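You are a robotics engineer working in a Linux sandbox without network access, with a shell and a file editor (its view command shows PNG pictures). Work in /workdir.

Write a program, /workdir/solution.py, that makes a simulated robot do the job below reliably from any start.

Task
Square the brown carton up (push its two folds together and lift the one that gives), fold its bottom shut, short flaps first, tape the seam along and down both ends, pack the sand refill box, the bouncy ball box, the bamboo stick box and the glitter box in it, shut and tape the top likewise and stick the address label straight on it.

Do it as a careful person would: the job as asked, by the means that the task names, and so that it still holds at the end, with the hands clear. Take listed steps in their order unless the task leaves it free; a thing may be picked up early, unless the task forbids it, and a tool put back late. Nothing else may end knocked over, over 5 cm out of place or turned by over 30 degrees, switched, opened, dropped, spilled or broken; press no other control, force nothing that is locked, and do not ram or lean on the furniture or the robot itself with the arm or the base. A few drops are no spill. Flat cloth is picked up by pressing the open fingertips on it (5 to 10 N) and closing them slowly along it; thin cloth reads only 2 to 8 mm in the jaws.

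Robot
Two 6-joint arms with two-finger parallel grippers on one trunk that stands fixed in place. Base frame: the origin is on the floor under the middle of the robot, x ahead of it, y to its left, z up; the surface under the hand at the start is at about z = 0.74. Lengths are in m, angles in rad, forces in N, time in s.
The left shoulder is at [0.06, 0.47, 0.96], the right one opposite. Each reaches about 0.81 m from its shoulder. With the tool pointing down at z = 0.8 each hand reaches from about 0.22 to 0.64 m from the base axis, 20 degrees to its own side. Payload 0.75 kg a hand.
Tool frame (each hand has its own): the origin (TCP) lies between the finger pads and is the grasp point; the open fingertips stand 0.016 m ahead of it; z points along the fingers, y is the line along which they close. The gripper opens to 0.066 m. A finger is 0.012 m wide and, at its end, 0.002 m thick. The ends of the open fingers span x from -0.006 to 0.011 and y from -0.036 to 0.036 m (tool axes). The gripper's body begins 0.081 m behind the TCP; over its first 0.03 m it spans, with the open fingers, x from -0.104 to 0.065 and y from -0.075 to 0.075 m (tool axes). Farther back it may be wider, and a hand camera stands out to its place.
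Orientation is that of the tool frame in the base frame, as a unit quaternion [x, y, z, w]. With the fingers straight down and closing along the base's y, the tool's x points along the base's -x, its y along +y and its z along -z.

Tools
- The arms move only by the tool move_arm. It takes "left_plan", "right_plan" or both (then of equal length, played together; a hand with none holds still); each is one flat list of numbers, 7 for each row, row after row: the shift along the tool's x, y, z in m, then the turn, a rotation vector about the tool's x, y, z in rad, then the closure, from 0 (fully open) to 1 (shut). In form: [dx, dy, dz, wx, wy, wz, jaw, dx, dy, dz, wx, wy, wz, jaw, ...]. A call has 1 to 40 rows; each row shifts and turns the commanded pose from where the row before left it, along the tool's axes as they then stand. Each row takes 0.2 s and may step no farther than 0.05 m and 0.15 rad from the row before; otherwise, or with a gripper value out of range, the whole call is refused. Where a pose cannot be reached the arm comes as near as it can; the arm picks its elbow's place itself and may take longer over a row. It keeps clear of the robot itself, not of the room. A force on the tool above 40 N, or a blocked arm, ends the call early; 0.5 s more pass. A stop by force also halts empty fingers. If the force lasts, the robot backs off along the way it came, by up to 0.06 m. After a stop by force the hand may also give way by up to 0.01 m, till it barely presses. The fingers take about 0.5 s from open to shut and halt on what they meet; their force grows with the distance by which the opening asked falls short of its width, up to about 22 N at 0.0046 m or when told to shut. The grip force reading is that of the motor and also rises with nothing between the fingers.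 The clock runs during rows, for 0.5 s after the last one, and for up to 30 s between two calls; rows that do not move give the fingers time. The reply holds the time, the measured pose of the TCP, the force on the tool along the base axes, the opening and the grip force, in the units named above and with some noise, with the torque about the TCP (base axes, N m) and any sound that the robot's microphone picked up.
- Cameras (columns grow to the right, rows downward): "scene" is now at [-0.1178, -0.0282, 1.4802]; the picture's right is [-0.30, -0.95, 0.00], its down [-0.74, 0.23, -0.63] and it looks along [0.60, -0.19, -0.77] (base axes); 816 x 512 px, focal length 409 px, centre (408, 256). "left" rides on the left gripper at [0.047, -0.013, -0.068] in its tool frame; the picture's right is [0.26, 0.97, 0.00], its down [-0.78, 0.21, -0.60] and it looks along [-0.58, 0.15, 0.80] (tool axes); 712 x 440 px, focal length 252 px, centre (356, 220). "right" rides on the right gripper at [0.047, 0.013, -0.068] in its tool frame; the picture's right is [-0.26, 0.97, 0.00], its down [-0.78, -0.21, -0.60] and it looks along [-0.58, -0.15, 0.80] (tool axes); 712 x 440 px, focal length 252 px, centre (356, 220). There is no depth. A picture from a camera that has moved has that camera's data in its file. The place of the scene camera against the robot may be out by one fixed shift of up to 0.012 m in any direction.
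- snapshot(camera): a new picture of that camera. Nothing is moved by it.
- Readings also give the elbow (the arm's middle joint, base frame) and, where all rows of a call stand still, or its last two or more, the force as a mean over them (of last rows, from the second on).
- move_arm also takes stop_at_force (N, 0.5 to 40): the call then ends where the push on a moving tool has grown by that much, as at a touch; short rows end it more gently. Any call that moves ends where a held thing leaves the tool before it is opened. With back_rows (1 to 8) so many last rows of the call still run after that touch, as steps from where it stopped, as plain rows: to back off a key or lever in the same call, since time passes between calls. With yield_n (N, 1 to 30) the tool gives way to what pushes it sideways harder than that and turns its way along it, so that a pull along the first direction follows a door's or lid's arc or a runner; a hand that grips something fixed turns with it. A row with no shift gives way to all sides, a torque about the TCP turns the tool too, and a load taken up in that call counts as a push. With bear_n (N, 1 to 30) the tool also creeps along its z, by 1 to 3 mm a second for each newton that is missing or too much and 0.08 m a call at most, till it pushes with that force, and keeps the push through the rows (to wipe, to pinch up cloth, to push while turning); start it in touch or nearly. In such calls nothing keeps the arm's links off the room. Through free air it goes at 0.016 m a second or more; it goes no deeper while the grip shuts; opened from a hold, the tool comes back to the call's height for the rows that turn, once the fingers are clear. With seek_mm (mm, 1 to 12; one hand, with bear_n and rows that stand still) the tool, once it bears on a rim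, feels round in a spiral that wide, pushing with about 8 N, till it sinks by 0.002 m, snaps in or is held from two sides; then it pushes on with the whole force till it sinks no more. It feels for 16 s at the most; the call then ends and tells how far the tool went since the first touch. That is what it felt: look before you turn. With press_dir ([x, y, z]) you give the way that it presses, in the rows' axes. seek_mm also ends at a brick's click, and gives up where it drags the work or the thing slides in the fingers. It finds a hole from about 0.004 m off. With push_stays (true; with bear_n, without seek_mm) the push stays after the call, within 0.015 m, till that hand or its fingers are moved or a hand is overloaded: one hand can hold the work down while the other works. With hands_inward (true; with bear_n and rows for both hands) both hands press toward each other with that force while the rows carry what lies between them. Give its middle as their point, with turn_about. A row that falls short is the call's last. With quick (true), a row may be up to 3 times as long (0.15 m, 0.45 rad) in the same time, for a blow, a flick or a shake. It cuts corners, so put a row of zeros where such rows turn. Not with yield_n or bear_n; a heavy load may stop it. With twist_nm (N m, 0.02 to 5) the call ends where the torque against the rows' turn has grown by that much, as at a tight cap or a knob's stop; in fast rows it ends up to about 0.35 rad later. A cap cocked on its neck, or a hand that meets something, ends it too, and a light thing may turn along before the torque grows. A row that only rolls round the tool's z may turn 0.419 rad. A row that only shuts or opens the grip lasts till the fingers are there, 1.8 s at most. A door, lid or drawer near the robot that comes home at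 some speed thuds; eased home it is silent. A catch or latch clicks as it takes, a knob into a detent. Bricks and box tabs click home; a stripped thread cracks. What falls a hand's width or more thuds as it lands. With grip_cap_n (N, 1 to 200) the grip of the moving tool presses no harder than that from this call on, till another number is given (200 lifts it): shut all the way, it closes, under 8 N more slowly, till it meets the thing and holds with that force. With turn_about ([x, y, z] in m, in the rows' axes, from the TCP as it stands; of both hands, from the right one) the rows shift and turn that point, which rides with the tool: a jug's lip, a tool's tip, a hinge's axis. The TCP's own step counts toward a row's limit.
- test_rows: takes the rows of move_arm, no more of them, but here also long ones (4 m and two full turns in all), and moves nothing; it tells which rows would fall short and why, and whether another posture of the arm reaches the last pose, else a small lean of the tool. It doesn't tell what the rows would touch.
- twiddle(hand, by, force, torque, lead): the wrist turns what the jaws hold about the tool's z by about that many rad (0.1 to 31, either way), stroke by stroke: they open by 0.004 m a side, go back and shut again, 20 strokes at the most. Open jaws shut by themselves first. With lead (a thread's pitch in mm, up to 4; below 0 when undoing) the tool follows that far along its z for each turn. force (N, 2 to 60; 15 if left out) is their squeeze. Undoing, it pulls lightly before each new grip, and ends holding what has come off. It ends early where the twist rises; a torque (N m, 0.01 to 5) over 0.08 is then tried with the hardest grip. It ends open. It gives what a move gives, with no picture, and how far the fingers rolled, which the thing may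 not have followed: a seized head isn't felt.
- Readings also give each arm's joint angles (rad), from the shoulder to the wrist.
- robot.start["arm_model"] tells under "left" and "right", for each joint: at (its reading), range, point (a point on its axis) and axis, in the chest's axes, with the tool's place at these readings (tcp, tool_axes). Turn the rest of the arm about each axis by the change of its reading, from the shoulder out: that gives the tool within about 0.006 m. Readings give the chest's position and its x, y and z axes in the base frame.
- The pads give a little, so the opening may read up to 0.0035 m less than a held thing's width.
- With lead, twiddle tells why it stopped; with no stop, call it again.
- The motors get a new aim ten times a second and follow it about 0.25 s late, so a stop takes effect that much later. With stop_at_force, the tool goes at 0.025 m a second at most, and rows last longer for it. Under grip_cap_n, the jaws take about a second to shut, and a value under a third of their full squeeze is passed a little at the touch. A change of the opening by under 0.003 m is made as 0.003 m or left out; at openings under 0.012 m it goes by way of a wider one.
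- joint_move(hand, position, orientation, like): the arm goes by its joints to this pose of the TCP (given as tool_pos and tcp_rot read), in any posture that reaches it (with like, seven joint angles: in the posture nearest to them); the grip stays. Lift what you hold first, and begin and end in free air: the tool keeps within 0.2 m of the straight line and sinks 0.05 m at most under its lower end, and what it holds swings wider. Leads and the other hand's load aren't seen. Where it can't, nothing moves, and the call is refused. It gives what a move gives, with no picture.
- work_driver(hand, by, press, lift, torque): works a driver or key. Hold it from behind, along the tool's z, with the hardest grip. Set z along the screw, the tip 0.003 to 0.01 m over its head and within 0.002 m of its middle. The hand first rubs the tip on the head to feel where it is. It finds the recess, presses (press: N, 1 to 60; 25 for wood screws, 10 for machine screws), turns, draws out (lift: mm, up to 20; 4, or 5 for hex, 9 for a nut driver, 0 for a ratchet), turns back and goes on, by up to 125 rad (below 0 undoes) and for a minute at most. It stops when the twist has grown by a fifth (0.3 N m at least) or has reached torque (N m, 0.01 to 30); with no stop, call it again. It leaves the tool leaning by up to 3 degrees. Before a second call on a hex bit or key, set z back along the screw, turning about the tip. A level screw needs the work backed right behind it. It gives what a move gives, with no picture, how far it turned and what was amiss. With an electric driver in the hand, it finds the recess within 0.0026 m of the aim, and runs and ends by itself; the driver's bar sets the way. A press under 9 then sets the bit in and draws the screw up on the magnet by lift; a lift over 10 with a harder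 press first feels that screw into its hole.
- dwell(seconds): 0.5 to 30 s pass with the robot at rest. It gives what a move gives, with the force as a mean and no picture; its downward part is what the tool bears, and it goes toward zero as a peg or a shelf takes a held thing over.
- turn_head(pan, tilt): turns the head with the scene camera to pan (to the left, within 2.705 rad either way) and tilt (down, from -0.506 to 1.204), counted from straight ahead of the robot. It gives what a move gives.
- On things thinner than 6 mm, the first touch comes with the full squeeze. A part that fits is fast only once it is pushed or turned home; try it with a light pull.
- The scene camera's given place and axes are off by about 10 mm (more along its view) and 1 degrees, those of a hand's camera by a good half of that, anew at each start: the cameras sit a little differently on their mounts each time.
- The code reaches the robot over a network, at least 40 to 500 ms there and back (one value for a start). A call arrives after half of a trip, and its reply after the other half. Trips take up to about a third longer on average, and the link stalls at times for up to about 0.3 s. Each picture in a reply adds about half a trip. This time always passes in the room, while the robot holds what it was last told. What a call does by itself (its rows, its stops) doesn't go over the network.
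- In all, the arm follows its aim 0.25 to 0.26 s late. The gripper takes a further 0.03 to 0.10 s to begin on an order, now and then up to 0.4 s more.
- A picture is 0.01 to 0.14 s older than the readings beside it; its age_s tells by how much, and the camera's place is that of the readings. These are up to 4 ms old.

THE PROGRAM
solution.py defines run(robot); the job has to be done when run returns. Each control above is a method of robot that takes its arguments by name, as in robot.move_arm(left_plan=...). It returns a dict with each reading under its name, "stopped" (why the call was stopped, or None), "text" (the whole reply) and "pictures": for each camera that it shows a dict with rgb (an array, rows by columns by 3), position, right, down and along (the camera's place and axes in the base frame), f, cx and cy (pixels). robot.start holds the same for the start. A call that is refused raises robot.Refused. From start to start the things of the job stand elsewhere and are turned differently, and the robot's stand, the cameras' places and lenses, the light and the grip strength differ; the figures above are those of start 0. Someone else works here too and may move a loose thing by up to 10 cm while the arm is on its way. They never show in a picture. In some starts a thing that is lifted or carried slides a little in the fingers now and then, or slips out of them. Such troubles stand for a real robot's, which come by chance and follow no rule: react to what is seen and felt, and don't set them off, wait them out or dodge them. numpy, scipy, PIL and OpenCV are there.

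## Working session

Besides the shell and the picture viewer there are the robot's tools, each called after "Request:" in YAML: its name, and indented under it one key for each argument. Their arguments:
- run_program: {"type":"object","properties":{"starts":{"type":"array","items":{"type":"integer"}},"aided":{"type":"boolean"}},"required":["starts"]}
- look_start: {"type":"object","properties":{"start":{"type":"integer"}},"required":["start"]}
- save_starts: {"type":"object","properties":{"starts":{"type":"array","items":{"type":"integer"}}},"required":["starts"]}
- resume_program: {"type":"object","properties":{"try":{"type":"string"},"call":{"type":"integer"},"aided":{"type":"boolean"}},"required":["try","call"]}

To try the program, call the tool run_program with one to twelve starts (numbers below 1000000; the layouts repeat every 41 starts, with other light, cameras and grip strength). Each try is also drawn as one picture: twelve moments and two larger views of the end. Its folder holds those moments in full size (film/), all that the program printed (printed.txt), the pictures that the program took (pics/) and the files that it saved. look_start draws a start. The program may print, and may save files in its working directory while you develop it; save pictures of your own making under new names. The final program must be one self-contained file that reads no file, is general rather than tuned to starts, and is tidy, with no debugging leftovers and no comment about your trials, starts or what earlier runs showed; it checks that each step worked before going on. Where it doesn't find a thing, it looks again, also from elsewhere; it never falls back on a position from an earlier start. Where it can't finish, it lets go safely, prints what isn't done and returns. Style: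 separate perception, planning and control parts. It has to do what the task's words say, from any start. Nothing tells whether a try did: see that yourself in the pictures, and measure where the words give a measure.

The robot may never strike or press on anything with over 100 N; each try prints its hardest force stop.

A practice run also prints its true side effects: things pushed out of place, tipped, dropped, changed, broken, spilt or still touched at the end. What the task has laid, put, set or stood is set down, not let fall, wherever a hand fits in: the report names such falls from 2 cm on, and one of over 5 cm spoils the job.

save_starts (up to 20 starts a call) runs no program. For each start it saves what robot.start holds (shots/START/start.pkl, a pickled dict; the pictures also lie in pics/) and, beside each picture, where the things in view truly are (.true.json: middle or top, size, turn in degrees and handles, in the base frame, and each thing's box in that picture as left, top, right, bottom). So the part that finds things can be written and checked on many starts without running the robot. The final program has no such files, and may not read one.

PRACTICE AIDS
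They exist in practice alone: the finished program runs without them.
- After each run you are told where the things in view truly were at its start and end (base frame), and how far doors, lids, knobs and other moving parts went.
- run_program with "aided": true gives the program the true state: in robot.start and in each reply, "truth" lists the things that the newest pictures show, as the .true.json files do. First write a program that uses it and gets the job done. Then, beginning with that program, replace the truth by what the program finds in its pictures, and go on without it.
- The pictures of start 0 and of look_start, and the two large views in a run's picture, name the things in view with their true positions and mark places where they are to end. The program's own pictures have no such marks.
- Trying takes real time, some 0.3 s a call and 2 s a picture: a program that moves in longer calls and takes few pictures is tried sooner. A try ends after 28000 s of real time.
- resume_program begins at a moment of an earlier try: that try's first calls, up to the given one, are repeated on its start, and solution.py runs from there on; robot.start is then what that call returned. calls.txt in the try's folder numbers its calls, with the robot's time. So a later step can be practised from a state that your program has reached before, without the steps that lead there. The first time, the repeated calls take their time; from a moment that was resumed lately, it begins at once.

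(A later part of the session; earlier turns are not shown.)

Request:
run_program:
  starts: [12,13,14,15,16,17,18,19,20,22,23,28]
  aided: true

```text
start 12: the program ran to its end; ended at 1018 s after 637 calls; force stops 0; side effects: none; picture: runs/078_start12/film.png
truly, at the start (base frame, m): brown carton middle [0.448, -0.09, 0.742], turned -90.0 degrees; sand refill box middle [0.334, 0.169, 0.758], turned -137.0 degrees; brown carton inside top [0.403, -0.09, 0.813], turned -90.0 degrees; bouncy ball box middle [0.451, 0.213, 0.757], turned 78.0 degrees; bamboo stick box middle [0.372, 0.082, 0.755], turned -92.0 degrees; glitter box middle [0.512, 0.047, 0.756], turned 73.0 degrees; address label middle [0.608, 0.13, 0.815], turned -90.0 degrees; brown carton back wall middle [0.448, -0.23, 0.751], turned to 178.0 degrees (shut 90.0, open 0.0); brown carton back bottom flap middle [0.362, -0.23, 0.751], turned to 0.0 degrees (shut 90.0, open 0.0); brown carton back top flap middle [0.534, -0.23, 0.751], turned to 0.0 degrees (shut 90.0, open 0.0); brown carton front bottom flap middle [0.362, -0.09, 0.742], turned to 0.0 degrees (shut 90.0, open 0.0); brown carton left wall middle [0.448, -0.06, 0.748], turned to 2.0 degrees (shut 90.0, open 0.0); brown carton left bottom flap middle [0.366, -0.06, 0.748], turned to 0.0 degrees (shut 90.0, open 0.0); brown carton front top flap middle [0.534, -0.09, 0.742], turned to 0.0 degrees (shut 90.0, open 0.0); brown carton left top flap middle [0.53, -0.06, 0.748], turned to 0.0 degrees (shut 90.0, open 0.0); red tape gun middle [0.472, -0.453, 0.769], turned 5.0 degrees
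truly, at the end (base frame, m): address label middle [0.353, -0.109, 0.845], turned -142.0 degrees; brown carton right top flap middle [0.401, -0.168, 0.839], turned to 90.0 degrees (shut 90.0, open 0.0); brown carton back top flap middle [0.333, -0.14, 0.843], turned to 90.3 degrees (shut 90.0, open 0.0); red tape gun middle [0.47, -0.44, 0.769], turned 19.0 degrees; brown carton right wall middle [0.423, -0.196, 0.792], turned to 88.4 degrees (shut 90.0, open 0.0); brown carton back wall middle [0.305, -0.162, 0.792], turned to 91.6 degrees (shut 90.0, open 0.0); brown carton front top flap middle [0.387, -0.092, 0.843], turned to 90.3 degrees (shut 90.0, open 0.0); brown carton left top flap middle [0.319, -0.064, 0.839], turned to 90.0 degrees (shut 90.0, open 0.0); brown carton left wall middle [0.296, -0.036, 0.792], turned to 88.4 degrees (shut 90.0, open 0.0)
truly, parts that move: brown carton back wall turns from 90 (shut) to 0 (open) degrees: 178 at the start, 45 to 178 on the way, 91.6 at the end; brown carton back bottom flap turns from 90 (shut) to 0 (open) degrees: 0 at the start, -1.3 to 90.4 on the way, 90 at the end; brown carton back top flap turns from 90 (shut) to 0 (open) degrees: 0 at the start, -39.1 to 90.3 on the way, 90.3 at the end; brown carton front bottom flap turns from 90 (shut) to 0 (open) degrees: 0 at the start, -2.4 to 90.3 on the way, 90 at the end; brown carton left wall turns from 90 (shut) to 0 (open) degrees: 2 at the start, 2 to 135 on the way, 88.4 at the end; brown carton left bottom flap turns from 90 (shut) to 0 (open) degrees: 0 at the start, 0 to 125.2 on the way, 89.7 at the end; brown carton front top flap turns from 90 (shut) to 0 (open) degrees: 0 at the start, -54.6 to 90.4 on the way, 90.3 at the end; brown carton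 left top flap turns from 90 (shut) to 0 (open) degrees: 0 at the start, 0 to 107.1 on the way, 90 at the end

start 13: the program ran to its end; ended at 862 s after 531 calls; force stops 0; side effects: none; picture: runs/078_start13/film.png
truly, at the start (base frame, m): brown carton middle [0.417, -0.124, 0.742], turned -56.0 degrees; sand refill box middle [0.338, 0.175, 0.758], turned -78.0 degrees; brown carton inside top [0.381, -0.149, 0.813], turned -56.0 degrees; bouncy ball box middle [0.438, 0.189, 0.757], turned -3.0 degrees; bamboo stick box middle [0.353, 0.044, 0.755], turned 174.0 degrees; glitter box middle [0.457, 0.066, 0.756], turned -89.0 degrees; address label middle [0.584, 0.085, 0.815], turned -106.0 degrees; brown carton left bottom flap middle [0.332, -0.146, 0.748], turned to 0.0 degrees (shut 90.0, open 0.0); brown carton front bottom flap middle [0.346, -0.173, 0.742], turned to 0.0 degrees (shut 90.0, open 0.0); brown carton left wall middle [0.4, -0.099, 0.748], turned to 2.0 degrees (shut 90.0, open 0.0); brown carton left top flap middle [0.469, -0.053, 0.748], turned to 0.0 degrees (shut 90.0, open 0.0); label feeder middle [0.609, 0.078, 0.777], turned -106.0 degrees; brown carton front top flap middle [0.489, -0.076, 0.742], turned to 0.0 degrees (shut 90.0, open 0.0); brown carton back bottom flap middle [0.425, -0.288, 0.751], turned to 0.0 degrees (shut 90.0, open 0.0); brown carton back wall middle [0.496, -0.24, 0.751], turned to 178.0 degrees (shut 90.0, open 0.0); brown carton back top flap middle [0.568, -0.191, 0.751], turned to 0.0 degrees (shut 90.0, open 0.0)
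truly, at the end (base frame, m): address label middle [0.371, -0.122, 0.845], turned -142.0 degrees; brown carton right top flap middle [0.412, -0.173, 0.839], turned to 90.0 degrees (shut 90.0, open 0.0); brown carton back top flap middle [0.343, -0.145, 0.843], turned to 90.2 degrees (shut 90.0, open 0.0); red tape gun middle [0.452, -0.469, 0.769], turned 25.0 degrees; brown carton back wall middle [0.316, -0.167, 0.792], turned to 90.8 degrees (shut 90.0, open 0.0); brown carton right wall middle [0.435, -0.2, 0.792], turned to 89.2 degrees (shut 90.0, open 0.0); brown carton front top flap middle [0.398, -0.098, 0.843], turned to 90.3 degrees (shut 90.0, open 0.0); brown carton left top flap middle [0.329, -0.07, 0.839], turned to 90.0 degrees (shut 90.0, open 0.0); brown carton left wall middle [0.306, -0.042, 0.792], turned to 89.2 degrees (shut 90.0, open 0.0)
truly, parts that move: brown carton left bottom flap turns from 90 (shut) to 0 (open) degrees: 0 at the start, 0 to 119.6 on the way, 89.7 at the end; brown carton front bottom flap turns from 90 (shut) to 0 (open) degrees: 0 at the start, -3.4 to 90.3 on the way, 89.9 at the end; brown carton left wall turns from 90 (shut) to 0 (open) degrees: 2 at the start, 2 to 135 on the way, 89.2 at the end; brown carton left top flap turns from 90 (shut) to 0 (open) degrees: 0 at the start, 0 to 104 on the way, 90 at the end; brown carton front top flap turns from 90 (shut) to 0 (open) degrees: 0 at the start, -52.9 to 90.4 on the way, 90.3 at the end; brown carton back bottom flap turns from 90 (shut) to 0 (open) degrees: 0 at the start, 0 to 90.4 on the way, 90 at the end; brown carton back wall turns from 90 (shut) to 0 (open) degrees: 178 at the start, 45 to 178 on the way, 90.8 at the end; brown carton back top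 flap turns from 90 (shut) to 0 (open) degrees: 0 at the start, -43.3 to 90.3 on the way, 90.2 at the end

start 14: the program ran to its end; ended at 573 s after 316 calls; force stops 0; side effects: order sand is still touched; order sticks is still touched; order balls is still touched; order glitter is still touched; picture: runs/078_start14/film.png
truly, at the start (base frame, m): brown carton middle [0.353, -0.107, 0.742], turned -98.0 degrees; sand refill box middle [0.307, 0.156, 0.758], turned -108.0 degrees; brown carton inside top [0.309, -0.1, 0.813], turned -98.0 degrees; bouncy ball box middle [0.43, 0.166, 0.757], turned 121.0 degrees; bamboo stick box middle [0.294, 0.075, 0.755], turned -98.0 degrees; glitter box middle [0.437, 0.062, 0.756], turned -132.0 degrees; address label middle [0.544, 0.108, 0.815], turned -89.0 degrees; brown carton left bottom flap middle [0.276, -0.065, 0.748], turned to 0.0 degrees (shut 90.0, open 0.0); brown carton front bottom flap middle [0.267, -0.094, 0.742], turned to 0.0 degrees (shut 90.0, open 0.0); brown carton left wall middle [0.357, -0.077, 0.748], turned to 2.0 degrees (shut 90.0, open 0.0); label feeder middle [0.57, 0.108, 0.777], turned -89.0 degrees; brown carton back bottom flap middle [0.247, -0.232, 0.751], turned to 0.0 degrees (shut 90.0, open 0.0); brown carton left top flap middle [0.439, -0.089, 0.748], turned to 0.0 degrees (shut 90.0, open 0.0); brown carton back wall middle [0.332, -0.245, 0.751], turned to 178.0 degrees (shut 90.0, open 0.0); brown carton front top flap middle [0.438, -0.119, 0.742], turned to 0.0 degrees (shut 90.0, open 0.0); brown carton back top flap middle [0.417, -0.258, 0.751], turned to 0.0 degrees (shut 90.0, open 0.0)
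truly, at the end (base frame, m): brown carton middle [0.321, -0.17, 0.861], turned -48.0 degrees; sand refill box middle [-0.018, -0.056, 0.851], turned 89.0 degrees; brown carton inside top [0.374, -0.122, 0.906], turned -48.0 degrees; bouncy ball box middle [-0.02, 0.033, 0.85], turned -91.0 degrees; bamboo stick box middle [0.079, -0.057, 0.848], turned -90.0 degrees; glitter box middle [0.079, 0.031, 0.849], turned 89.0 degrees; address label middle [0.544, 0.108, 0.815], turned -89.0 degrees; brown carton right bottom flap middle [0.419, -0.172, 0.91], turned to 86.7 degrees (shut 90.0, open 0.0); brown carton front bottom flap middle [0.342, -0.152, 0.934], turned to 51.3 degrees (shut 90.0, open 0.0); brown carton right wall middle [0.443, -0.198, 0.861], turned to 89.8 degrees (shut 90.0, open 0.0); brown carton back bottom flap middle [0.412, -0.089, 0.941], turned to 36.2 degrees (shut 90.0, open 0.0); brown carton left bottom flap middle [0.33, -0.073, 0.91], turned to 87.0 degrees (shut 90.0, open 0.0); red tape gun middle [0.464, -0.514, 0.769], turned 6.0 degrees
truly, parts that move: brown carton left bottom flap turns from 90 (shut) to 0 (open) degrees: 0 at the start, 0 to 118.7 on the way, 87 at the end; brown carton front bottom flap turns from 90 (shut) to 0 (open) degrees: 0 at the start, -2.7 to 90.3 on the way, 51.3 at the end; brown carton left wall turns from 90 (shut) to 0 (open) degrees: 2 at the start, 2 to 135 on the way, 89.8 at the end; brown carton back bottom flap turns from 90 (shut) to 0 (open) degrees: 0 at the start, -1.5 to 66.5 on the way, 36.2 at the end; brown carton left top flap turns from 90 (shut) to 0 (open) degrees: 0 at the start, 0 to 0.1 on the way, 0.1 at the end; brown carton back wall turns from 90 (shut) to 0 (open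) degrees: 178 at the start, 45 to 178 on the way, 90.2 at the end; brown carton front top flap turns from 90 (shut) to 0 (open) degrees: 0 at the start, 0 to 2.7 on the way, 1.3 at the end; brown carton back top flap turns from 90 (shut) to 0 (open) degrees: 0 at the start, 0 to 3.4 on the way, 1.1 at the end

start 15: the program ran to its end; ended at 365 s after 197 calls; force stops 1, the hardest at 46 N; side effects: order sand is still touched; order sticks is still touched; order balls is still touched; order glitter is still touched; picture: runs/078_start15/film.png
truly, at the start (base frame, m): brown carton middle [0.362, -0.11, 0.742], turned -89.0 degrees; sand refill box middle [0.374, 0.196, 0.758], turned 43.0 degrees; brown carton inside top [0.317, -0.111, 0.813], turned -89.0 degrees; bouncy ball box middle [0.512, 0.157, 0.757], turned -10.0 degrees; bamboo stick box middle [0.359, 0.046, 0.755], turned -85.0 degrees; glitter box middle [0.487, 0.031, 0.756], turned -99.0 degrees; address label middle [0.613, 0.117, 0.815], turned -80.0 degrees; brown carton back wall middle [0.365, -0.25, 0.751], turned to 178.0 degrees (shut 90.0, open 0.0); brown carton back bottom flap middle [0.279, -0.252, 0.751], turned to 0.0 degrees (shut 90.0, open 0.0); brown carton back top flap middle [0.452, -0.247, 0.751], turned to 0.0 degrees (shut 90.0, open 0.0); brown carton left wall middle [0.361, -0.08, 0.748], turned to 2.0 degrees (shut 90.0, open 0.0); brown carton front bottom flap middle [0.275, -0.112, 0.742], turned to 0.0 degrees (shut 90.0, open 0.0); brown carton front top flap middle [0.448, -0.108, 0.742], turned to 0.0 degrees (shut 90.0, open 0.0); brown carton left bottom flap middle [0.278, -0.082, 0.748], turned to 0.0 degrees (shut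 90.0, open 0.0); brown carton left top flap middle [0.443, -0.078, 0.748], turned to 0.0 degrees (shut 90.0, open 0.0); label feeder middle [0.639, 0.122, 0.777], turned -80.0 degrees
truly, at the end (base frame, m): brown carton middle [0.434, -0.146, 0.742], turned -51.0 degrees; sand refill box middle [-0.017, -0.054, 0.851], turned -90.0 degrees; bouncy ball box middle [0.083, 0.035, 0.85], turned 90.0 degrees; bamboo stick box middle [-0.019, 0.036, 0.848], turned 90.0 degrees; glitter box middle [0.079, -0.056, 0.849], turned 90.0 degrees; address label middle [0.613, 0.117, 0.815], turned -80.0 degrees; brown carton back bottom flap middle [0.364, -0.196, 0.885], turned to 0.1 degrees (shut 90.0, open 0.0); brown carton back wall middle [0.431, -0.141, 0.885], turned to 87.9 degrees (shut 90.0, open 0.0); brown carton right bottom flap middle [0.434, -0.275, 0.814], turned to -0.7 degrees (shut 90.0, open 0.0); brown carton left bottom flap middle [0.304, -0.117, 0.814], turned to 0.0 degrees (shut 90.0, open 0.0); brown carton right wall middle [0.497, -0.222, 0.814], turned to 92.1 degrees (shut 90.0, open 0.0); brown carton back top flap middle [0.498, -0.087, 0.885], turned to 0.2 degrees (shut 90.0, open 0.0); brown carton front bottom flap middle [0.368, -0.2, 0.742], turned to 0.9 degrees (shut 90.0, open 0.0); brown carton left wall middle [0.368, -0.065, 0.814], turned to 92.1 degrees (shut 90.0, open 0.0); red tape gun middle [0.442, -0.481, 0.769], turned -2.0 degrees; brown carton right top flap middle [0.561, -0.17, 0.814], turned to -0.0 degrees (shut 90.0, open 0.0)
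truly, parts that move: brown carton back wall turns from 90 (shut) to 0 (open) degrees: 178 at the start, 45 to 178 on the way, 87.9 at the end; brown carton back bottom flap turns from 90 (shut) to 0 (open) degrees: 0 at the start, 0 to 0.1 on the way, 0.1 at the end; brown carton back top flap turns from 90 (shut) to 0 (open) degrees: 0 at the start, 0 to 0.2 on the way, 0.2 at the end; brown carton left wall turns from 90 (shut) to 0 (open) degrees: 2 at the start, 2 to 135 on the way, 92.1 at the end; brown carton front bottom flap turns from 90 (shut) to 0 (open) degrees: 0 at the start, 0 to 0.9 on the way, 0.9 at the end; brown carton front top flap turns from 90 (shut) to 0 (open) degrees: 0 at the start, 0 to 0.6 on the way, 0.6 at the end; brown carton left bottom flap turns from 90 (shut) to 0 (open) degrees: 0 at the start, 0 to 0 on the way, 0 at the end; brown carton left top flap turns from 90 (shut) to 0 (open) degrees: 0 at the start, 0 to 0 on the way, -0 at the end

start 16: the program ran to its end; ended at 958 s after 529 calls; force stops 0; side effects: none; picture: runs/078_start16/film.png
truly, at the start (base frame, m): brown carton middle [0.437, -0.057, 0.742], turned -87.0 degrees; sand refill box middle [0.333, 0.267, 0.758], turned -11.0 degrees; brown carton inside top [0.393, -0.059, 0.813], turned -87.0 degrees; bouncy ball box middle [0.427, 0.237, 0.757], turned 38.0 degrees; bamboo stick box middle [0.319, 0.105, 0.755], turned 178.0 degrees; glitter box middle [0.509, 0.087, 0.756], turned 91.0 degrees; address label middle [0.531, 0.21, 0.815], turned -95.0 degrees; label feeder middle [0.557, 0.208, 0.777], turned -95.0 degrees; brown carton back bottom flap middle [0.357, -0.2, 0.751], turned to 0.0 degrees (shut 90.0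, open 0.0); brown carton front bottom flap middle [0.351, -0.061, 0.742], turned to 0.0 degrees (shut 90.0, open 0.0); brown carton left bottom flap middle [0.354, -0.03, 0.748], turned to 0.0 degrees (shut 90.0, open 0.0); brown carton back wall middle [0.444, -0.196, 0.751], turned to 178.0 degrees (shut 90.0, open 0.0); brown carton left wall middle [0.436, -0.027, 0.748], turned to 2.0 degrees (shut 90.0, open 0.0); brown carton back top flap middle [0.53, -0.193, 0.751], turned to 0.0 degrees (shut 90.0, open 0.0); brown carton left top flap middle [0.518, -0.023, 0.748], turned to 0.0 degrees (shut 90.0, open 0.0); brown carton front top flap middle [0.524, -0.053, 0.742], turned to 0.0 degrees (shut 90.0, open 0.0)
truly, at the end (base frame, m): address label middle [0.367, -0.109, 0.845], turned -142.0 degrees; red tape gun middle [0.418, -0.416, 0.769], turned 20.0 degrees; brown carton right top flap middle [0.409, -0.165, 0.839], turned to 90.0 degrees (shut 90.0, open 0.0); brown carton back top flap middle [0.34, -0.137, 0.843], turned to 90.2 degrees (shut 90.0, open 0.0); brown carton back wall middle [0.313, -0.159, 0.792], turned to 91.3 degrees (shut 90.0, open 0.0); brown carton right wall middle [0.432, -0.192, 0.792], turned to 88.7 degrees (shut 90.0, open 0.0); brown carton front top flap middle [0.395, -0.089, 0.843], turned to 90.3 degrees (shut 90.0, open 0.0); brown carton left top flap middle [0.326, -0.061, 0.839], turned to 90.0 degrees (shut 90.0, open 0.0); brown carton left wall middle [0.303, -0.034, 0.792], turned to 88.7 degrees (shut 90.0, open 0.0); yellow face cloth middle [0.511, -0.674, 0.755], its own corners [[0.469, -0.673, 0.742], [0.468, -0.784, 0.745], [0.561, -0.784, 0.743], [0.6, -0.638, 0.743]], 47% lying open
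truly, parts that move: brown carton back bottom flap turns from 90 (shut) to 0 (open) degrees: 0 at the start, -0.9 to 90.4 on the way, 90 at the end; brown carton front bottom flap turns from 90 (shut) to 0 (open) degrees: 0 at the start, -3.2 to 90.3 on the way, 90 at the end; brown carton left bottom flap turns from 90 (shut) to 0 (open) degrees: 0 at the start, 0 to 120.9 on the way, 89.7 at the end; brown carton back wall turns from 90 (shut) to 0 (open) degrees: 178 at the start, 45 to 178 on the way, 91.3 at the end; brown carton left wall turns from 90 (shut) to 0 (open) degrees: 2 at the start, 2 to 135 on the way, 88.7 at the end; brown carton back top flap turns from 90 (shut) to 0 (open) degrees: 0 at the start, -44.5 to 90.4 on the way, 90.2 at the end; brown carton left top flap turns from 90 (shut) to 0 (open) degrees: 0 at the start, -0.1 to 108.5 on the way, 90 at the end; brown carton front top flap turns from 90 (shut) to 0 (open) degrees: 0 at the start, -53.2 to 90.4 on the way, 90.3 at the end

start 17: the program ran to its end; ended at 861 s after 545 calls; force stops 0; side effects: none; picture: runs/078_start17/film.png
truly, at the start (base frame, m): brown carton middle [0.435, -0.153, 0.742], turned -91.0 degrees; sand refill box middle [0.258, 0.035, 0.758], turned -1.0 degrees; brown carton inside top [0.39, -0.152, 0.813], turned -91.0 degrees; bouncy ball box middle [0.461, 0.129, 0.757], turned 35.0 degrees; bamboo stick box middle [0.394, 0.007, 0.755], turned -154.0 degrees; glitter box middle [0.477, 0.012, 0.756], turned -15.0 degrees; address label middle [0.58, 0.112, 0.815], turned -92.0 degrees; brown carton back bottom flap middle [0.345, -0.291, 0.751], turned to 0.0 degrees (shut 90.0, open 0.0); brown carton back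 wall middle [0.431, -0.293, 0.751], turned to 178.0 degrees (shut 90.0, open 0.0); brown carton front bottom flap middle [0.349, -0.151, 0.742], turned to 0.0 degrees (shut 90.0, open 0.0); brown carton left bottom flap middle [0.353, -0.121, 0.748], turned to 0.0 degrees (shut 90.0, open 0.0); brown carton left wall middle [0.436, -0.123, 0.748], turned to 2.0 degrees (shut 90.0, open 0.0); brown carton back top flap middle [0.518, -0.295, 0.751], turned to 0.0 degrees (shut 90.0, open 0.0); label feeder middle [0.606, 0.111, 0.777], turned -92.0 degrees; brown carton front top flap middle [0.521, -0.155, 0.742], turned to 0.0 degrees (shut 90.0, open 0.0); brown carton left top flap middle [0.518, -0.125, 0.748], turned to 0.0 degrees (shut 90.0, open 0.0)
truly, at the end (base frame, m): brown carton middle [0.425, -0.068, 0.792], turned -50.0 degrees; address label middle [0.369, -0.111, 0.845], turned -140.0 degrees; brown carton right top flap middle [0.413, -0.166, 0.839], turned to 90.0 degrees (shut 90.0, open 0.0); brown carton back top flap middle [0.344, -0.139, 0.843], turned to 90.2 degrees (shut 90.0, open 0.0); red tape gun middle [0.448, -0.473, 0.769], turned 25.0 degrees; brown carton back wall middle [0.316, -0.162, 0.792], turned to 90.9 degrees (shut 90.0, open 0.0); brown carton right wall middle [0.436, -0.194, 0.792], turned to 89.1 degrees (shut 90.0, open 0.0); brown carton front top flap middle [0.398, -0.091, 0.843], turned to 90.3 degrees (shut 90.0, open 0.0); brown carton left top flap middle [0.329, -0.064, 0.839], turned to 89.9 degrees (shut 90.0, open 0.0); brown carton left wall middle [0.305, -0.037, 0.792], turned to 89.1 degrees (shut 90.0, open 0.0)
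truly, parts that move: brown carton back bottom flap turns from 90 (shut) to 0 (open) degrees: 0 at the start, 0 to 90.4 on the way, 90 at the end; brown carton back wall turns from 90 (shut) to 0 (open) degrees: 178 at the start, 45 to 178 on the way, 90.9 at the end; brown carton front bottom flap turns from 90 (shut) to 0 (open) degrees: 0 at the start, -3.1 to 90.4 on the way, 90 at the end; brown carton left bottom flap turns from 90 (shut) to 0 (open) degrees: 0 at the start, 0 to 124.2 on the way, 89.7 at the end; brown carton left wall turns from 90 (shut) to 0 (open) degrees: 2 at the start, 2 to 135 on the way, 89.1 at the end; brown carton back top flap turns from 90 (shut) to 0 (open) degrees: 0 at the start, -46.6 to 90.3 on the way, 90.2 at the end; brown carton front top flap turns from 90 (shut) to 0 (open) degrees: 0 at the start, -53.1 to 90.4 on the way, 90.3 at the end; brown carton left top flap turns from 90 (shut) to 0 (open) degrees: 0 at the start, -0.4 to 107.5 on the way, 89.9 at the end

start 18: the program ran to its end; ended at 841 s after 527 calls; force stops 0; side effects: none; picture: runs/078_start18/film.png
truly, at the start (base frame, m): brown carton middle [0.408, -0.133, 0.742], turned -87.0 degrees; sand refill box middle [0.326, 0.202, 0.758], turned -110.0 degrees; brown carton inside top [0.363, -0.135, 0.813], turned -87.0 degrees; bouncy ball box middle [0.464, 0.196, 0.757], turned -100.0 degrees; bamboo stick box middle [0.398, 0.12, 0.755], turned 80.0 degrees; glitter box middle [0.525, 0.101, 0.756], turned 96.0 degrees; address label middle [0.634, 0.125, 0.815], turned -69.0 degrees; brown carton back bottom flap middle [0.329, -0.277, 0.751], turned to 0.0 degrees (shut 90.0, open 0.0); brown carton back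 wall middle [0.415, -0.273, 0.751], turned to 178.0 degrees (shut 90.0, open 0.0); brown carton front bottom flap middle [0.322, -0.137, 0.742], turned to 0.0 degrees (shut 90.0, open 0.0); brown carton left bottom flap middle [0.324, -0.107, 0.748], turned to 0.0 degrees (shut 90.0, open 0.0); brown carton left wall middle [0.406, -0.103, 0.748], turned to 2.0 degrees (shut 90.0, open 0.0); brown carton back top flap middle [0.501, -0.268, 0.751], turned to 0.0 degrees (shut 90.0, open 0.0); brown carton front top flap middle [0.494, -0.128, 0.742], turned to 0.0 degrees (shut 90.0, open 0.0); brown carton left top flap middle [0.489, -0.098, 0.748], turned to 0.0 degrees (shut 90.0, open 0.0); red tape gun middle [0.501, -0.485, 0.769], turned 20.0 degrees
truly, at the end (base frame, m): brown carton middle [0.423, -0.078, 0.792], turned -52.0 degrees; address label middle [0.368, -0.125, 0.845], turned -143.0 degrees; brown carton right top flap middle [0.408, -0.177, 0.839], turned to 90.0 degrees (shut 90.0, open 0.0); brown carton back top flap middle [0.341, -0.149, 0.843], turned to 90.3 degrees (shut 90.0, open 0.0); brown carton back wall middle [0.313, -0.171, 0.792], turned to 92.0 degrees (shut 90.0, open 0.0); brown carton right wall middle [0.431, -0.204, 0.792], turned to 88.0 degrees (shut 90.0, open 0.0); red tape gun middle [0.503, -0.485, 0.769], turned 21.0 degrees; brown carton front top flap middle [0.395, -0.1, 0.843], turned to 90.3 degrees (shut 90.0, open 0.0); brown carton left top flap middle [0.328, -0.072, 0.839], turned to 90.0 degrees (shut 90.0, open 0.0); brown carton left wall middle [0.305, -0.045, 0.792], turned to 88.0 degrees (shut 90.0, open 0.0)
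truly, parts that move: brown carton back bottom flap turns from 90 (shut) to 0 (open) degrees: 0 at the start, -1.4 to 90.4 on the way, 90 at the end; brown carton back wall turns from 90 (shut) to 0 (open) degrees: 178 at the start, 45 to 178 on the way, 92 at the end; brown carton front bottom flap turns from 90 (shut) to 0 (open) degrees: 0 at the start, -2.7 to 90.3 on the way, 90 at the end; brown carton left bottom flap turns from 90 (shut) to 0 (open) degrees: 0 at the start, 0 to 124.9 on the way, 89.7 at the end; brown carton left wall turns from 90 (shut) to 0 (open) degrees: 2 at the start, 2 to 135 on the way, 88 at the end; brown carton back top flap turns from 90 (shut) to 0 (open) degrees: 0 at the start, -40.4 to 90.3 on the way, 90.3 at the end; brown carton front top flap turns from 90 (shut) to 0 (open) degrees: 0 at the start, -53.4 to 90.4 on the way, 90.3 at the end; brown carton left top flap turns from 90 (shut) to 0 (open) degrees: 0 at the start, 0 to 104.9 on the way, 90 at the end

start 19: the program ran to its end; ended at 825 s after 513 calls; force stops 0; side effects: none; picture: runs/078_start19/film.png
truly, at the start (base frame, m): brown carton middle [0.34, -0.202, 0.742], turned -86.0 degrees; sand refill box middle [0.315, 0.061, 0.758], turned -97.0 degrees; brown carton inside top [0.295, -0.205, 0.813], turned -86.0 degrees; bouncy ball box middle [0.43, 0.106, 0.757], turned -169.0 degrees; bamboo stick box middle [0.341, -0.042, 0.755], turned 58.0 degrees; glitter box middle [0.506, -0.021, 0.756], turned 155.0 degrees; address label middle [0.616, 0.042, 0.815], turned -119.0 degrees; brown carton left wall middle [0.338, -0.172, 0.748], turned to 2.0 degrees (shut 90.0, open 0.0); brown carton left top flap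 middle [0.42, -0.166, 0.748], turned to 0.0 degrees (shut 90.0, open 0.0); brown carton front top flap middle [0.426, -0.196, 0.742], turned to 0.0 degrees (shut 90.0, open 0.0); brown carton left bottom flap middle [0.256, -0.177, 0.748], turned to 0.0 degrees (shut 90.0, open 0.0); brown carton back wall middle [0.349, -0.341, 0.751], turned to 178.0 degrees (shut 90.0, open 0.0); brown carton front bottom flap middle [0.254, -0.207, 0.742], turned to 0.0 degrees (shut 90.0, open 0.0); brown carton back top flap middle [0.435, -0.336, 0.751], turned to 0.0 degrees (shut 90.0, open 0.0); brown carton back bottom flap middle [0.263, -0.347, 0.751], turned to 0.0 degrees (shut 90.0, open 0.0); label feeder middle [0.638, 0.029, 0.777], turned -119.0 degrees
truly, at the end (base frame, m): address label middle [0.356, -0.119, 0.845], turned -141.0 degrees; brown carton right top flap middle [0.4, -0.169, 0.839], turned to 89.9 degrees (shut 90.0, open 0.0); brown carton back top flap middle [0.332, -0.143, 0.843], turned to 90.1 degrees (shut 90.0, open 0.0); brown carton back wall middle [0.305, -0.166, 0.792], turned to 91.7 degrees (shut 90.0, open 0.0); brown carton right wall middle [0.424, -0.196, 0.792], turned to 88.3 degrees (shut 90.0, open 0.0); red tape gun middle [0.474, -0.526, 0.769], turned 15.0 degrees; brown carton front top flap middle [0.384, -0.093, 0.843], turned to 90.3 degrees (shut 90.0, open 0.0); brown carton left top flap middle [0.316, -0.067, 0.839], turned to 89.9 degrees (shut 90.0, open 0.0); brown carton left wall middle [0.292, -0.041, 0.792], turned to 88.3 degrees (shut 90.0, open 0.0)
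truly, parts that move: brown carton left wall turns from 90 (shut) to 0 (open) degrees: 2 at the start, 2 to 135 on the way, 88.3 at the end; brown carton left top flap turns from 90 (shut) to 0 (open) degrees: 0 at the start, -0.1 to 106.5 on the way, 89.9 at the end; brown carton front top flap turns from 90 (shut) to 0 (open) degrees: 0 at the start, -53 to 90.4 on the way, 90.3 at the end; brown carton left bottom flap turns from 90 (shut) to 0 (open) degrees: 0 at the start, 0 to 119.5 on the way, 89.7 at the end; brown carton back wall turns from 90 (shut) to 0 (open) degrees: 178 at the start, 45 to 178 on the way, 91.7 at the end; brown carton front bottom flap turns from 90 (shut) to 0 (open) degrees: 0 at the start, -3.7 to 90.3 on the way, 90 at the end; brown carton back top flap turns from 90 (shut) to 0 (open) degrees: 0 at the start, -36.5 to 90.3 on the way, 90.1 at the end; brown carton back bottom flap turns from 90 (shut) to 0 (open) degrees: 0 at the start, 0 to 90.4 on the way, 90 at the end

start 20: the program ran to its end; ended at 269 s after 197 calls; force stops 1, the hardest at 49 N; side effects: order sand is still touched; order sticks is still touched; order balls is still touched; order glitter is still touched; picture: runs/078_start20/film.png
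truly, at the start (base frame, m): brown carton middle [0.376, -0.074, 0.742], turned -87.0 degrees; sand refill box middle [0.634, -0.065, 0.758], turned -53.0 degrees; brown carton inside top [0.331, -0.077, 0.813], turned -87.0 degrees; bouncy ball box middle [0.342, 0.167, 0.757], turned -75.0 degrees; bamboo stick box middle [0.352, 0.07, 0.755], turned -87.0 degrees; glitter box middle [0.473, 0.121, 0.756], turned -63.0 degrees; address label middle [0.6, 0.137, 0.815], turned -89.0 degrees; brown carton back bottom flap middle [0.297, -0.219, 0.751], turned to 0.0 degrees (shut 90.0, open 0.0); brown carton back wall middle [0.383, -0.214, 0.751], turned to 178.0 degrees (shut 90.0, open 0.0); brown carton front bottom flap middle [0.29, -0.079, 0.742], turned to 0.0 degrees (shut 90.0, open 0.0); brown carton left bottom flap middle [0.292, -0.048, 0.748], turned to 0.0 degrees (shut 90.0, open 0.0); brown carton left wall middle [0.374, -0.044, 0.748], turned to 2.0 degrees (shut 90.0, open 0.0); brown carton back top flap middle [0.469, -0.21, 0.751], turned to 0.0 degrees (shut 90.0, open 0.0); brown carton front top flap middle [0.462, -0.07, 0.742], turned to 0.0 degrees (shut 90.0, open 0.0); brown carton left top flap middle [0.457, -0.04, 0.748], turned to 0.0 degrees (shut 90.0, open 0.0); label feeder middle [0.626, 0.137, 0.777], turned -89.0 degrees
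truly, at the end (base frame, m): brown carton middle [0.385, -0.156, 0.742], turned -54.0 degrees; sand refill box middle [0.085, 0.036, 0.851], turned 91.0 degrees; bouncy ball box middle [-0.019, 0.03, 0.85], turned 90.0 degrees; bamboo stick box middle [-0.02, -0.06, 0.848], turned 90.0 degrees; glitter box middle [0.085, -0.058, 0.849], turned -90.0 degrees; address label middle [0.6, 0.137, 0.815], turned -89.0 degrees; brown carton back bottom flap middle [0.32, -0.213, 0.885], turned to 0.0 degrees (shut 90.0, open 0.0); brown carton back wall middle [0.39, -0.163, 0.885], turned to 93.6 degrees (shut 90.0, open 0.0); brown carton right bottom flap middle [0.381, -0.291, 0.813], turned to -1.3 degrees (shut 90.0, open 0.0); brown carton back top flap middle [0.461, -0.113, 0.885], turned to 0.1 degrees (shut 90.0, open 0.0); brown carton right wall middle [0.447, -0.242, 0.813], turned to 86.4 degrees (shut 90.0, open 0.0); brown carton left bottom flap middle [0.262, -0.124, 0.814], turned to 0.1 degrees (shut 90.0, open 0.0); brown carton right top flap middle [0.514, -0.194, 0.813], turned to -0.0 degrees (shut 90.0, open 0.0); brown carton left wall middle [0.329, -0.076, 0.814], turned to 86.4 degrees (shut 90.0, open 0.0); brown carton front bottom flap middle [0.315, -0.206, 0.742], turned to 0.8 degrees (shut 90.0, open 0.0); brown carton left top flap middle [0.396, -0.028, 0.814], turned to -0.0 degrees (shut 90.0, open 0.0)
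truly, parts that move: brown carton back bottom flap turns from 90 (shut) to 0 (open) degrees: 0 at the start, 0 to 0 on the way, 0 at the end; brown carton back wall turns from 90 (shut) to 0 (open) degrees: 178 at the start, 45 to 178 on the way, 93.6 at the end; brown carton front bottom flap turns from 90 (shut) to 0 (open) degrees: 0 at the start, 0 to 1 on the way, 0.8 at the end; brown carton left bottom flap turns from 90 (shut) to 0 (open) degrees: 0 at the start, 0 to 0.1 on the way, 0.1 at the end; brown carton left wall turns from 90 (shut) to 0 (open) degrees: 2 at the start, 2 to 135 on the way, 86.4 at the end; brown carton back top flap turns from 90 (shut) to 0 (open) degrees: 0 at the start, 0 to 0.1 on the way, 0.1 at the end; brown carton front top flap turns from 90 (shut) to 0 (open) degrees: 0 at the start, 0 to 0.9 on the way, 0.7 at the end; brown carton left top flap turns from 90 (shut) to 0 (open) degrees: 0 at the start, 0 to 0 on the way, -0 at the end

start 22: the program ran to its end; ended at 592 s after 344 calls; force stops 0; side effects: order sand is still touched; order sticks is still touched; order balls is still touched; order glitter is still touched; picture: runs/078_start22/film.png
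truly, at the start (base frame, m): brown carton middle [0.378, -0.146, 0.742], turned -97.0 degrees; sand refill box middle [0.311, 0.119, 0.758], turned 158.0 degrees; brown carton inside top [0.334, -0.141, 0.813], turned -97.0 degrees; bouncy ball box middle [0.417, 0.136, 0.757], turned -129.0 degrees; bamboo stick box middle [0.311, 0.026, 0.755], turned 85.0 degrees; glitter box middle [0.41, 0.037, 0.756], turned -89.0 degrees; address label middle [0.53, 0.062, 0.815], turned -91.0 degrees; brown carton left wall middle [0.382, -0.116, 0.748], turned to 2.0 degrees (shut 90.0, open 0.0); brown carton back wall middle [0.362, -0.285, 0.751], turned to 178.0 degrees (shut 90.0, open 0.0); brown carton left top flap middle [0.464, -0.125, 0.748], turned to 0.0 degrees (shut 90.0, open 0.0); brown carton front top flap middle [0.464, -0.156, 0.742], turned to 0.0 degrees (shut 90.0, open 0.0); brown carton left bottom flap middle [0.3, -0.106, 0.748], turned to 0.0 degrees (shut 90.0, open 0.0); brown carton front bottom flap middle [0.293, -0.136, 0.742], turned to 0.0 degrees (shut 90.0, open 0.0); brown carton back top flap middle [0.448, -0.295, 0.751], turned to 0.0 degrees (shut 90.0, open 0.0); brown carton back bottom flap middle [0.276, -0.275, 0.751], turned to 0.0 degrees (shut 90.0, open 0.0); carton leaflet middle [0.699, -0.233, 0.873], turned -91.0 degrees
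truly, at the end (base frame, m): brown carton middle [0.293, -0.186, 0.861], turned -50.0 degrees; sand refill box middle [-0.013, -0.058, 0.851], turned 91.0 degrees; bouncy ball box middle [-0.014, 0.031, 0.85], turned -89.0 degrees; bamboo stick box middle [0.084, -0.057, 0.848], turned -90.0 degrees; glitter box middle [0.087, 0.034, 0.849], turned 91.0 degrees; address label middle [0.53, 0.062, 0.815], turned -91.0 degrees; brown carton right bottom flap middle [0.392, -0.191, 0.91], turned to 86.6 degrees (shut 90.0, open 0.0); brown carton front bottom flap middle [0.314, -0.168, 0.935], turned to 51.2 degrees (shut 90.0, open 0.0); brown carton right wall middle [0.414, -0.219, 0.861], turned to 88.7 degrees (shut 90.0, open 0.0); brown carton back bottom flap middle [0.389, -0.109, 0.941], turned to 35.2 degrees (shut 90.0, open 0.0); brown carton left bottom flap middle [0.305, -0.091, 0.91], turned to 87.7 degrees (shut 90.0, open 0.0); brown carton back wall middle [0.404, -0.096, 0.861], turned to 91.3 degrees (shut 90.0, open 0.0); brown carton right top flap middle [0.414, -0.219, 0.779], turned to 0.0 degrees (shut 90.0, open 0.0); red tape gun middle [0.521, -0.519, 0.769], turned 16.0 degrees; carton leaflet middle [0.699, -0.233, 0.873], turned -91.0 degrees
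truly, parts that move: brown carton left wall turns from 90 (shut) to 0 (open) degrees: 2 at the start, 2 to 135 on the way, 88.7 at the end; brown carton back wall turns from 90 (shut) to 0 (open) degrees: 178 at the start, 45 to 178 on the way, 91.3 at the end; brown carton left top flap turns from 90 (shut) to 0 (open) degrees: 0 at the start, 0 to 0 on the way, -0 at the end; brown carton front top flap turns from 90 (shut) to 0 (open) degrees: 0 at the start, -0.2 to 2 on the way, 1.4 at the end; brown carton left bottom flap turns from 90 (shut) to 0 (open) degrees: 0 at the start, 0 to 103.8 on the way, 87.7 at the end; brown carton front bottom flap turns from 90 (shut) to 0 (open) degrees: 0 at the start, -3.2 to 90.3 on the way, 51.2 at the end; brown carton back top flap turns from 90 (shut) to 0 (open) degrees: 0 at the start, -0.4 to 2.5 on the way, 0.6 at the end; brown carton back bottom flap turns from 90 (shut) to 0 (open) degrees: 0 at the start, -2.3 to 66.7 on the way, 35.2 at the end

start 23: the program ran to its end; ended at 878 s after 553 calls; force stops 0; side effects: none; picture: runs/078_start23/film.png
truly, at the start (base frame, m): brown carton middle [0.448, -0.19, 0.742], turned -90.0 degrees; sand refill box middle [0.342, 0.058, 0.758], turned -125.0 degrees; brown carton inside top [0.403, -0.19, 0.813], turned -90.0 degrees; bouncy ball box middle [0.46, 0.101, 0.757], turned -35.0 degrees; bamboo stick box middle [0.617, -0.119, 0.755], turned 79.0 degrees; glitter box middle [0.445, -0.037, 0.756], turned 170.0 degrees; address label middle [0.608, 0.03, 0.815], turned -90.0 degrees; brown carton left bottom flap middle [0.366, -0.16, 0.748], turned to 0.0 degrees (shut 90.0, open 0.0); brown carton front bottom flap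 middle [0.362, -0.19, 0.742], turned to 0.0 degrees (shut 90.0, open 0.0); brown carton left wall middle [0.448, -0.16, 0.748], turned to 2.0 degrees (shut 90.0, open 0.0); brown carton back bottom flap middle [0.362, -0.33, 0.751], turned to 0.0 degrees (shut 90.0, open 0.0); brown carton back wall middle [0.448, -0.33, 0.751], turned to 178.0 degrees (shut 90.0, open 0.0); brown carton left top flap middle [0.53, -0.16, 0.748], turned to 0.0 degrees (shut 90.0, open 0.0); brown carton front top flap middle [0.534, -0.19, 0.742], turned to 0.0 degrees (shut 90.0, open 0.0); brown carton back top flap middle [0.534, -0.33, 0.751], turned to 0.0 degrees (shut 90.0, open 0.0); label feeder middle [0.634, 0.03, 0.777], turned -90.0 degrees
truly, at the end (base frame, m): address label middle [0.369, -0.114, 0.845], turned -141.0 degrees; brown carton right top flap middle [0.413, -0.169, 0.839], turned to 89.9 degrees (shut 90.0, open 0.0); brown carton back top flap middle [0.343, -0.143, 0.843], turned to 90.2 degrees (shut 90.0, open 0.0); brown carton back wall middle [0.316, -0.165, 0.792], turned to 91.0 degrees (shut 90.0, open 0.0); brown carton right wall middle [0.436, -0.196, 0.792], turned to 89.0 degrees (shut 90.0, open 0.0); brown carton front top flap middle [0.397, -0.094, 0.843], turned to 90.3 degrees (shut 90.0, open 0.0); red tape gun middle [0.474, -0.558, 0.769], turned 5.0 degrees; brown carton left top flap middle [0.328, -0.067, 0.839], turned to 89.9 degrees (shut 90.0, open 0.0); brown carton left wall middle [0.305, -0.041, 0.792], turned to 89.0 degrees (shut 90.0, open 0.0)
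truly, parts that move: brown carton left bottom flap turns from 90 (shut) to 0 (open) degrees: 0 at the start, 0 to 120.8 on the way, 89.7 at the end; brown carton front bottom flap turns from 90 (shut) to 0 (open) degrees: 0 at the start, -2.4 to 90.3 on the way, 89.9 at the end; brown carton left wall turns from 90 (shut) to 0 (open) degrees: 2 at the start, 2 to 135 on the way, 89 at the end; brown carton back bottom flap turns from 90 (shut) to 0 (open) degrees: 0 at the start, -0.2 to 90.4 on the way, 89.9 at the end; brown carton back wall turns from 90 (shut) to 0 (open) degrees: 178 at the start, 45 to 178 on the way, 91 at the end; brown carton left top flap turns from 90 (shut) to 0 (open) degrees: 0 at the start, -0.4 to 107.5 on the way, 89.9 at the end; brown carton front top flap turns from 90 (shut) to 0 (open) degrees: 0 at the start, -52.8 to 90.4 on the way, 90.3 at the end; brown carton back top flap turns from 90 (shut) to 0 (open) degrees: 0 at the start, -41 to 90.3 on the way, 90.2 at the end

start 28: the program ran to its end; ended at 912 s after 569 calls; force stops 2, the hardest at 40 N; side effects: none; picture: runs/078_start28/film.png
truly, at the start (base frame, m): brown carton middle [0.42, -0.283, 0.742], turned -68.0 degrees; sand refill box middle [0.347, 0.019, 0.758], turned -87.0 degrees; brown carton inside top [0.378, -0.3, 0.813], turned -68.0 degrees; bouncy ball box middle [0.458, 0.044, 0.757], turned 83.0 degrees; bamboo stick box middle [0.334, -0.09, 0.755], turned -77.0 degrees; glitter box middle [0.441, -0.065, 0.756], turned -76.0 degrees; address label middle [0.582, -0.028, 0.815], turned -83.0 degrees; brown carton front bottom flap middle [0.34, -0.315, 0.742], turned to 0.0 degrees (shut 90.0, open 0.0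); brown carton left bottom flap middle [0.332, -0.286, 0.748], turned to 0.0 degrees (shut 90.0, open 0.0); brown carton back bottom flap middle [0.392, -0.445, 0.751], turned to 0.0 degrees (shut 90.0, open 0.0); brown carton left wall middle [0.409, -0.255, 0.748], turned to 2.0 degrees (shut 90.0, open 0.0); brown carton back wall middle [0.472, -0.413, 0.751], turned to 178.0 degrees (shut 90.0, open 0.0); brown carton left top flap middle [0.485, -0.224, 0.748], turned to 0.0 degrees (shut 90.0, open 0.0); brown carton front top flap middle [0.5, -0.251, 0.742], turned to 0.0 degrees (shut 90.0, open 0.0); brown carton back top flap middle [0.552, -0.381, 0.751], turned to 0.0 degrees (shut 90.0, open 0.0); label feeder middle [0.608, -0.025, 0.777], turned -83.0 degrees
truly, at the end (base frame, m): brown carton middle [0.423, -0.118, 0.792], turned -55.0 degrees; address label middle [0.359, -0.157, 0.845], turned -147.0 degrees; brown carton right top flap middle [0.401, -0.214, 0.839], turned to 89.9 degrees (shut 90.0, open 0.0); brown carton back top flap middle [0.334, -0.18, 0.843], turned to 90.1 degrees (shut 90.0, open 0.0); brown carton right wall middle [0.422, -0.243, 0.792], turned to 89.5 degrees (shut 90.0, open 0.0); brown carton back wall middle [0.305, -0.2, 0.792], turned to 90.5 degrees (shut 90.0, open 0.0); brown carton front top flap middle [0.393, -0.138, 0.843], turned to 90.2 degrees (shut 90.0, open 0.0); brown carton left top flap middle [0.326, -0.105, 0.839], turned to 89.8 degrees (shut 90.0, open 0.0); red tape gun middle [0.471, -0.623, 0.769], turned 3.0 degrees; brown carton left wall middle [0.306, -0.075, 0.792], turned to 89.5 degrees (shut 90.0, open 0.0)
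truly, parts that move: brown carton front bottom flap turns from 90 (shut) to 0 (open) degrees: 0 at the start, -3.5 to 90.3 on the way, 90 at the end; brown carton left bottom flap turns from 90 (shut) to 0 (open) degrees: 0 at the start, 0 to 112.2 on the way, 89.7 at the end; brown carton back bottom flap turns from 90 (shut) to 0 (open) degrees: 0 at the start, -0.5 to 90.4 on the way, 90 at the end; brown carton left wall turns from 90 (shut) to 0 (open) degrees: 2 at the start, 2 to 135 on the way, 89.5 at the end; brown carton back wall turns from 90 (shut) to 0 (open) degrees: 178 at the start, 45 to 178 on the way, 90.5 at the end; brown carton left top flap turns from 90 (shut) to 0 (open) degrees: 0 at the start, -0.8 to 103.4 on the way, 89.8 at the end; brown carton front top flap turns from 90 (shut) to 0 (open) degrees: 0 at the start, -53.8 to 90.4 on the way, 90.2 at the end; brown carton back top flap turns from 90 (shut) to 0 (open) degrees: 0 at the start, -33.6 to 90.3 on the way, 90.1 at the end
```

```bash
cd /workdir; grep -E "TROUBLE|BAD|STOP|## done|label (on|in)" runs/078_start*/log.txt | grep -v "left the tool" | sed 's/runs.078_start//; s/.log.txt//' | cut -c1-210
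```

```text
12:!! TROUBLE t822 tape the top the tape does not hold in one strip []
12:## 15 stick the label on: t948 call 605 pics 160 real 1712
12:t968 label in hand 0.9 true 0.8[39 0 -11] tilt 31
12:t1017 sr label on [10 2 3]-0.6 true [8 2 2]-0.3 tilt 0
12:## done t1017 call 637 real 1843
13:## 15 stick the label on: t791 call 498 pics 143 real 1456
13:t812 label in hand 1.5 true 0.0[52 4 -9] tilt 31
13:t861 sr label on [0 1 3]-1.0 true [-4 -1 2]-1.0 tilt 0
13:## done t861 call 531 real 1617
14:!! TROUBLE t385 tape the bottom the tape gun has slipped in the fingers []
14:!! TROUBLE t439 tape the bottom the tape gun has slipped in the fingers []
14:!! TROUBLE t491 tape the bottom the tape gun has slipped in the fingers []
14:!! TROUBLE t542 tape the bottom the tape gun has slipped in the fingers []
15:   t308.5 STOP stopped in row 15 (right hand): the force on the tool passed its limit at 46 N (the readings are from after th
15:!! TROUBLE t311 stand the carton up an arm was stopped on its way ['carry:2162', 'reach_carton:1916', 'reach:1910', 'begin:1802', 'travel:1785', '_unhindered:1790']
15:t322 sr 0.3s sup0.41 carton at[433 -144 814] yaw129 up0.00 th92 fl[0 1 -1 0] err [1 -19 -0]-85.7 th19 [0 -1 1 -0] BAD
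15:!! TROUBLE t322 stand the carton up the left hand cannot get at its work ['carry:2162', 'reach_carton:1916', 'reach:1910', 'begin:1801']
15:t335 s 0.2s sup0.54 carton at[433 -144 814] yaw129 up0.00 th92 fl[0 1 -1 0] err [-1 -24 -0]-88.8 th20 [0 -1 1 -0] BAD
15:!! TROUBLE t335 stand the carton up the left hand cannot get at its work ['carry:2162', 'reach_carton:1916', 'reach:1910', 'begin:1801']
15:t348 s 0.2s sup0.54 carton at[433 -144 814] yaw129 up0.00 th92 fl[0 1 -1 0] err [-0 -24 -0]-88.7 th20 [0 -1 1 -0] BAD
15:!! TROUBLE t348 stand the carton up the left hand cannot get at its work ['carry:2162', 'reach_carton:1916', 'reach:1910', 'begin:1801']
15:t360 s 0.2s sup0.52 carton at[433 -144 814] yaw129 up0.00 th92 fl[0 1 -1 0] err [-0 -23 -0]-88.6 th20 [0 -1 1 -0] BAD
16:## 15 stick the label on: t881 call 497 pics 139 real 1598
16:t905 label in hand 0.7 true 0.1[44 4 -10] tilt 31
16:t957 s label on [4 -1 3]-1.1 true [4 -5 2]-0.7 tilt 0
16:## done t957 call 529 real 1733
17:## 15 stick the label on: t787 call 512 pics 143 real 1503
17:t811 label in hand -0.7 true 0.3[42 3 -12] tilt 31
17:t861 s label on [5 -0 3]0.9 true [6 -4 2]1.0 tilt 0
17:## done t861 call 545 real 2324
18:## 15 stick the label on: t768 call 493 pics 135 real 1405
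18:t792 label in hand 1.4 true -0.6[49 -2 -10] tilt 31
18:t841 sr label on [-1 1 3]-1.0 true [-5 3 2]-1.5 tilt 0
18:## done t841 call 527 real 1536
19:## 15 stick the label on: t756 call 481 pics 135 real 1399
19:t775 label in hand 0.5 true 0.5[45 -4 -11] tilt 31
19:t825 s label on [1 3 3]-1.5 true [3 5 2]-1.1 tilt 1
19:## done t825 call 513 real 1505
20:   t237.2 STOP stopped in row 15 (right hand): the force on the tool passed its limit at 49 N (the readings are from after th
20:!! TROUBLE t239 stand the carton up an arm was stopped on its way ['carry:2162', 'reach_carton:1916', 'reach:1910', 'begin:1802', 'travel:1785', '_unhindered:1790']
20:!! TROUBLE t248 stand the carton up the left hand cannot get at its work ['carry:2162', 'reach_carton:1916', 'reach:1910', 'begin:1801']
20:!! TROUBLE t255 stand the carton up the left hand cannot get at its work ['carry:2162', 'reach_carton:1916', 'reach:1910', 'begin:1801']
20:!! TROUBLE t261 stand the carton up the left hand cannot get at its work ['carry:2162', 'reach_carton:1916', 'reach:1910', 'begin:1801']
22:t304 slr 0.4s sup0.82 carton at[360 -135 861] yaw134 up1.00 th87 fl[47 -1 74 -1] err [-6 -3 -1]-0.4 th-0 [18 1 -2 -1] BAD
22:!! TROUBLE t399 tape the bottom the tape gun has slipped in the fingers []
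22:!! TROUBLE t452 tape the bottom the tape gun has slipped in the fingers []
22:!! TROUBLE t508 tape the bottom the tape gun has slipped in the fingers []
22:!! TROUBLE t561 tape the bottom the tape gun has slipped in the fingers []
23:## 15 stick the label on: t808 call 521 pics 151 real 1516
23:t830 label in hand 1.5 true 0.6[43 4 -12] tilt 31
23:t878 s label on [5 -1 3]-0.9 true [3 -4 2]-0.1 tilt 0
23:## done t878 call 553 real 1712
28:!! TROUBLE t348 tape the bottom the tape gun has slipped in the fingers []
28:   t791.7 STOP stopped in row 4 (right hand): the force on the tool passed its limit at 40 N (the readings are from after the
28:   t800.5 STOP stopped in row 5 (right hand): the force on the tool passed its limit at 40 N (the readings are from after the
28:## 15 stick the label on: t827 call 522 pics 147 real 1586
28:t862 label in hand 2.2 true 1.1[41 -2 -11] tilt 31
28:t912 sr label on [5 3 3]-1.8 true [3 4 2]-1.6 tilt 0
28:## done t912 call 569 real 1730
```

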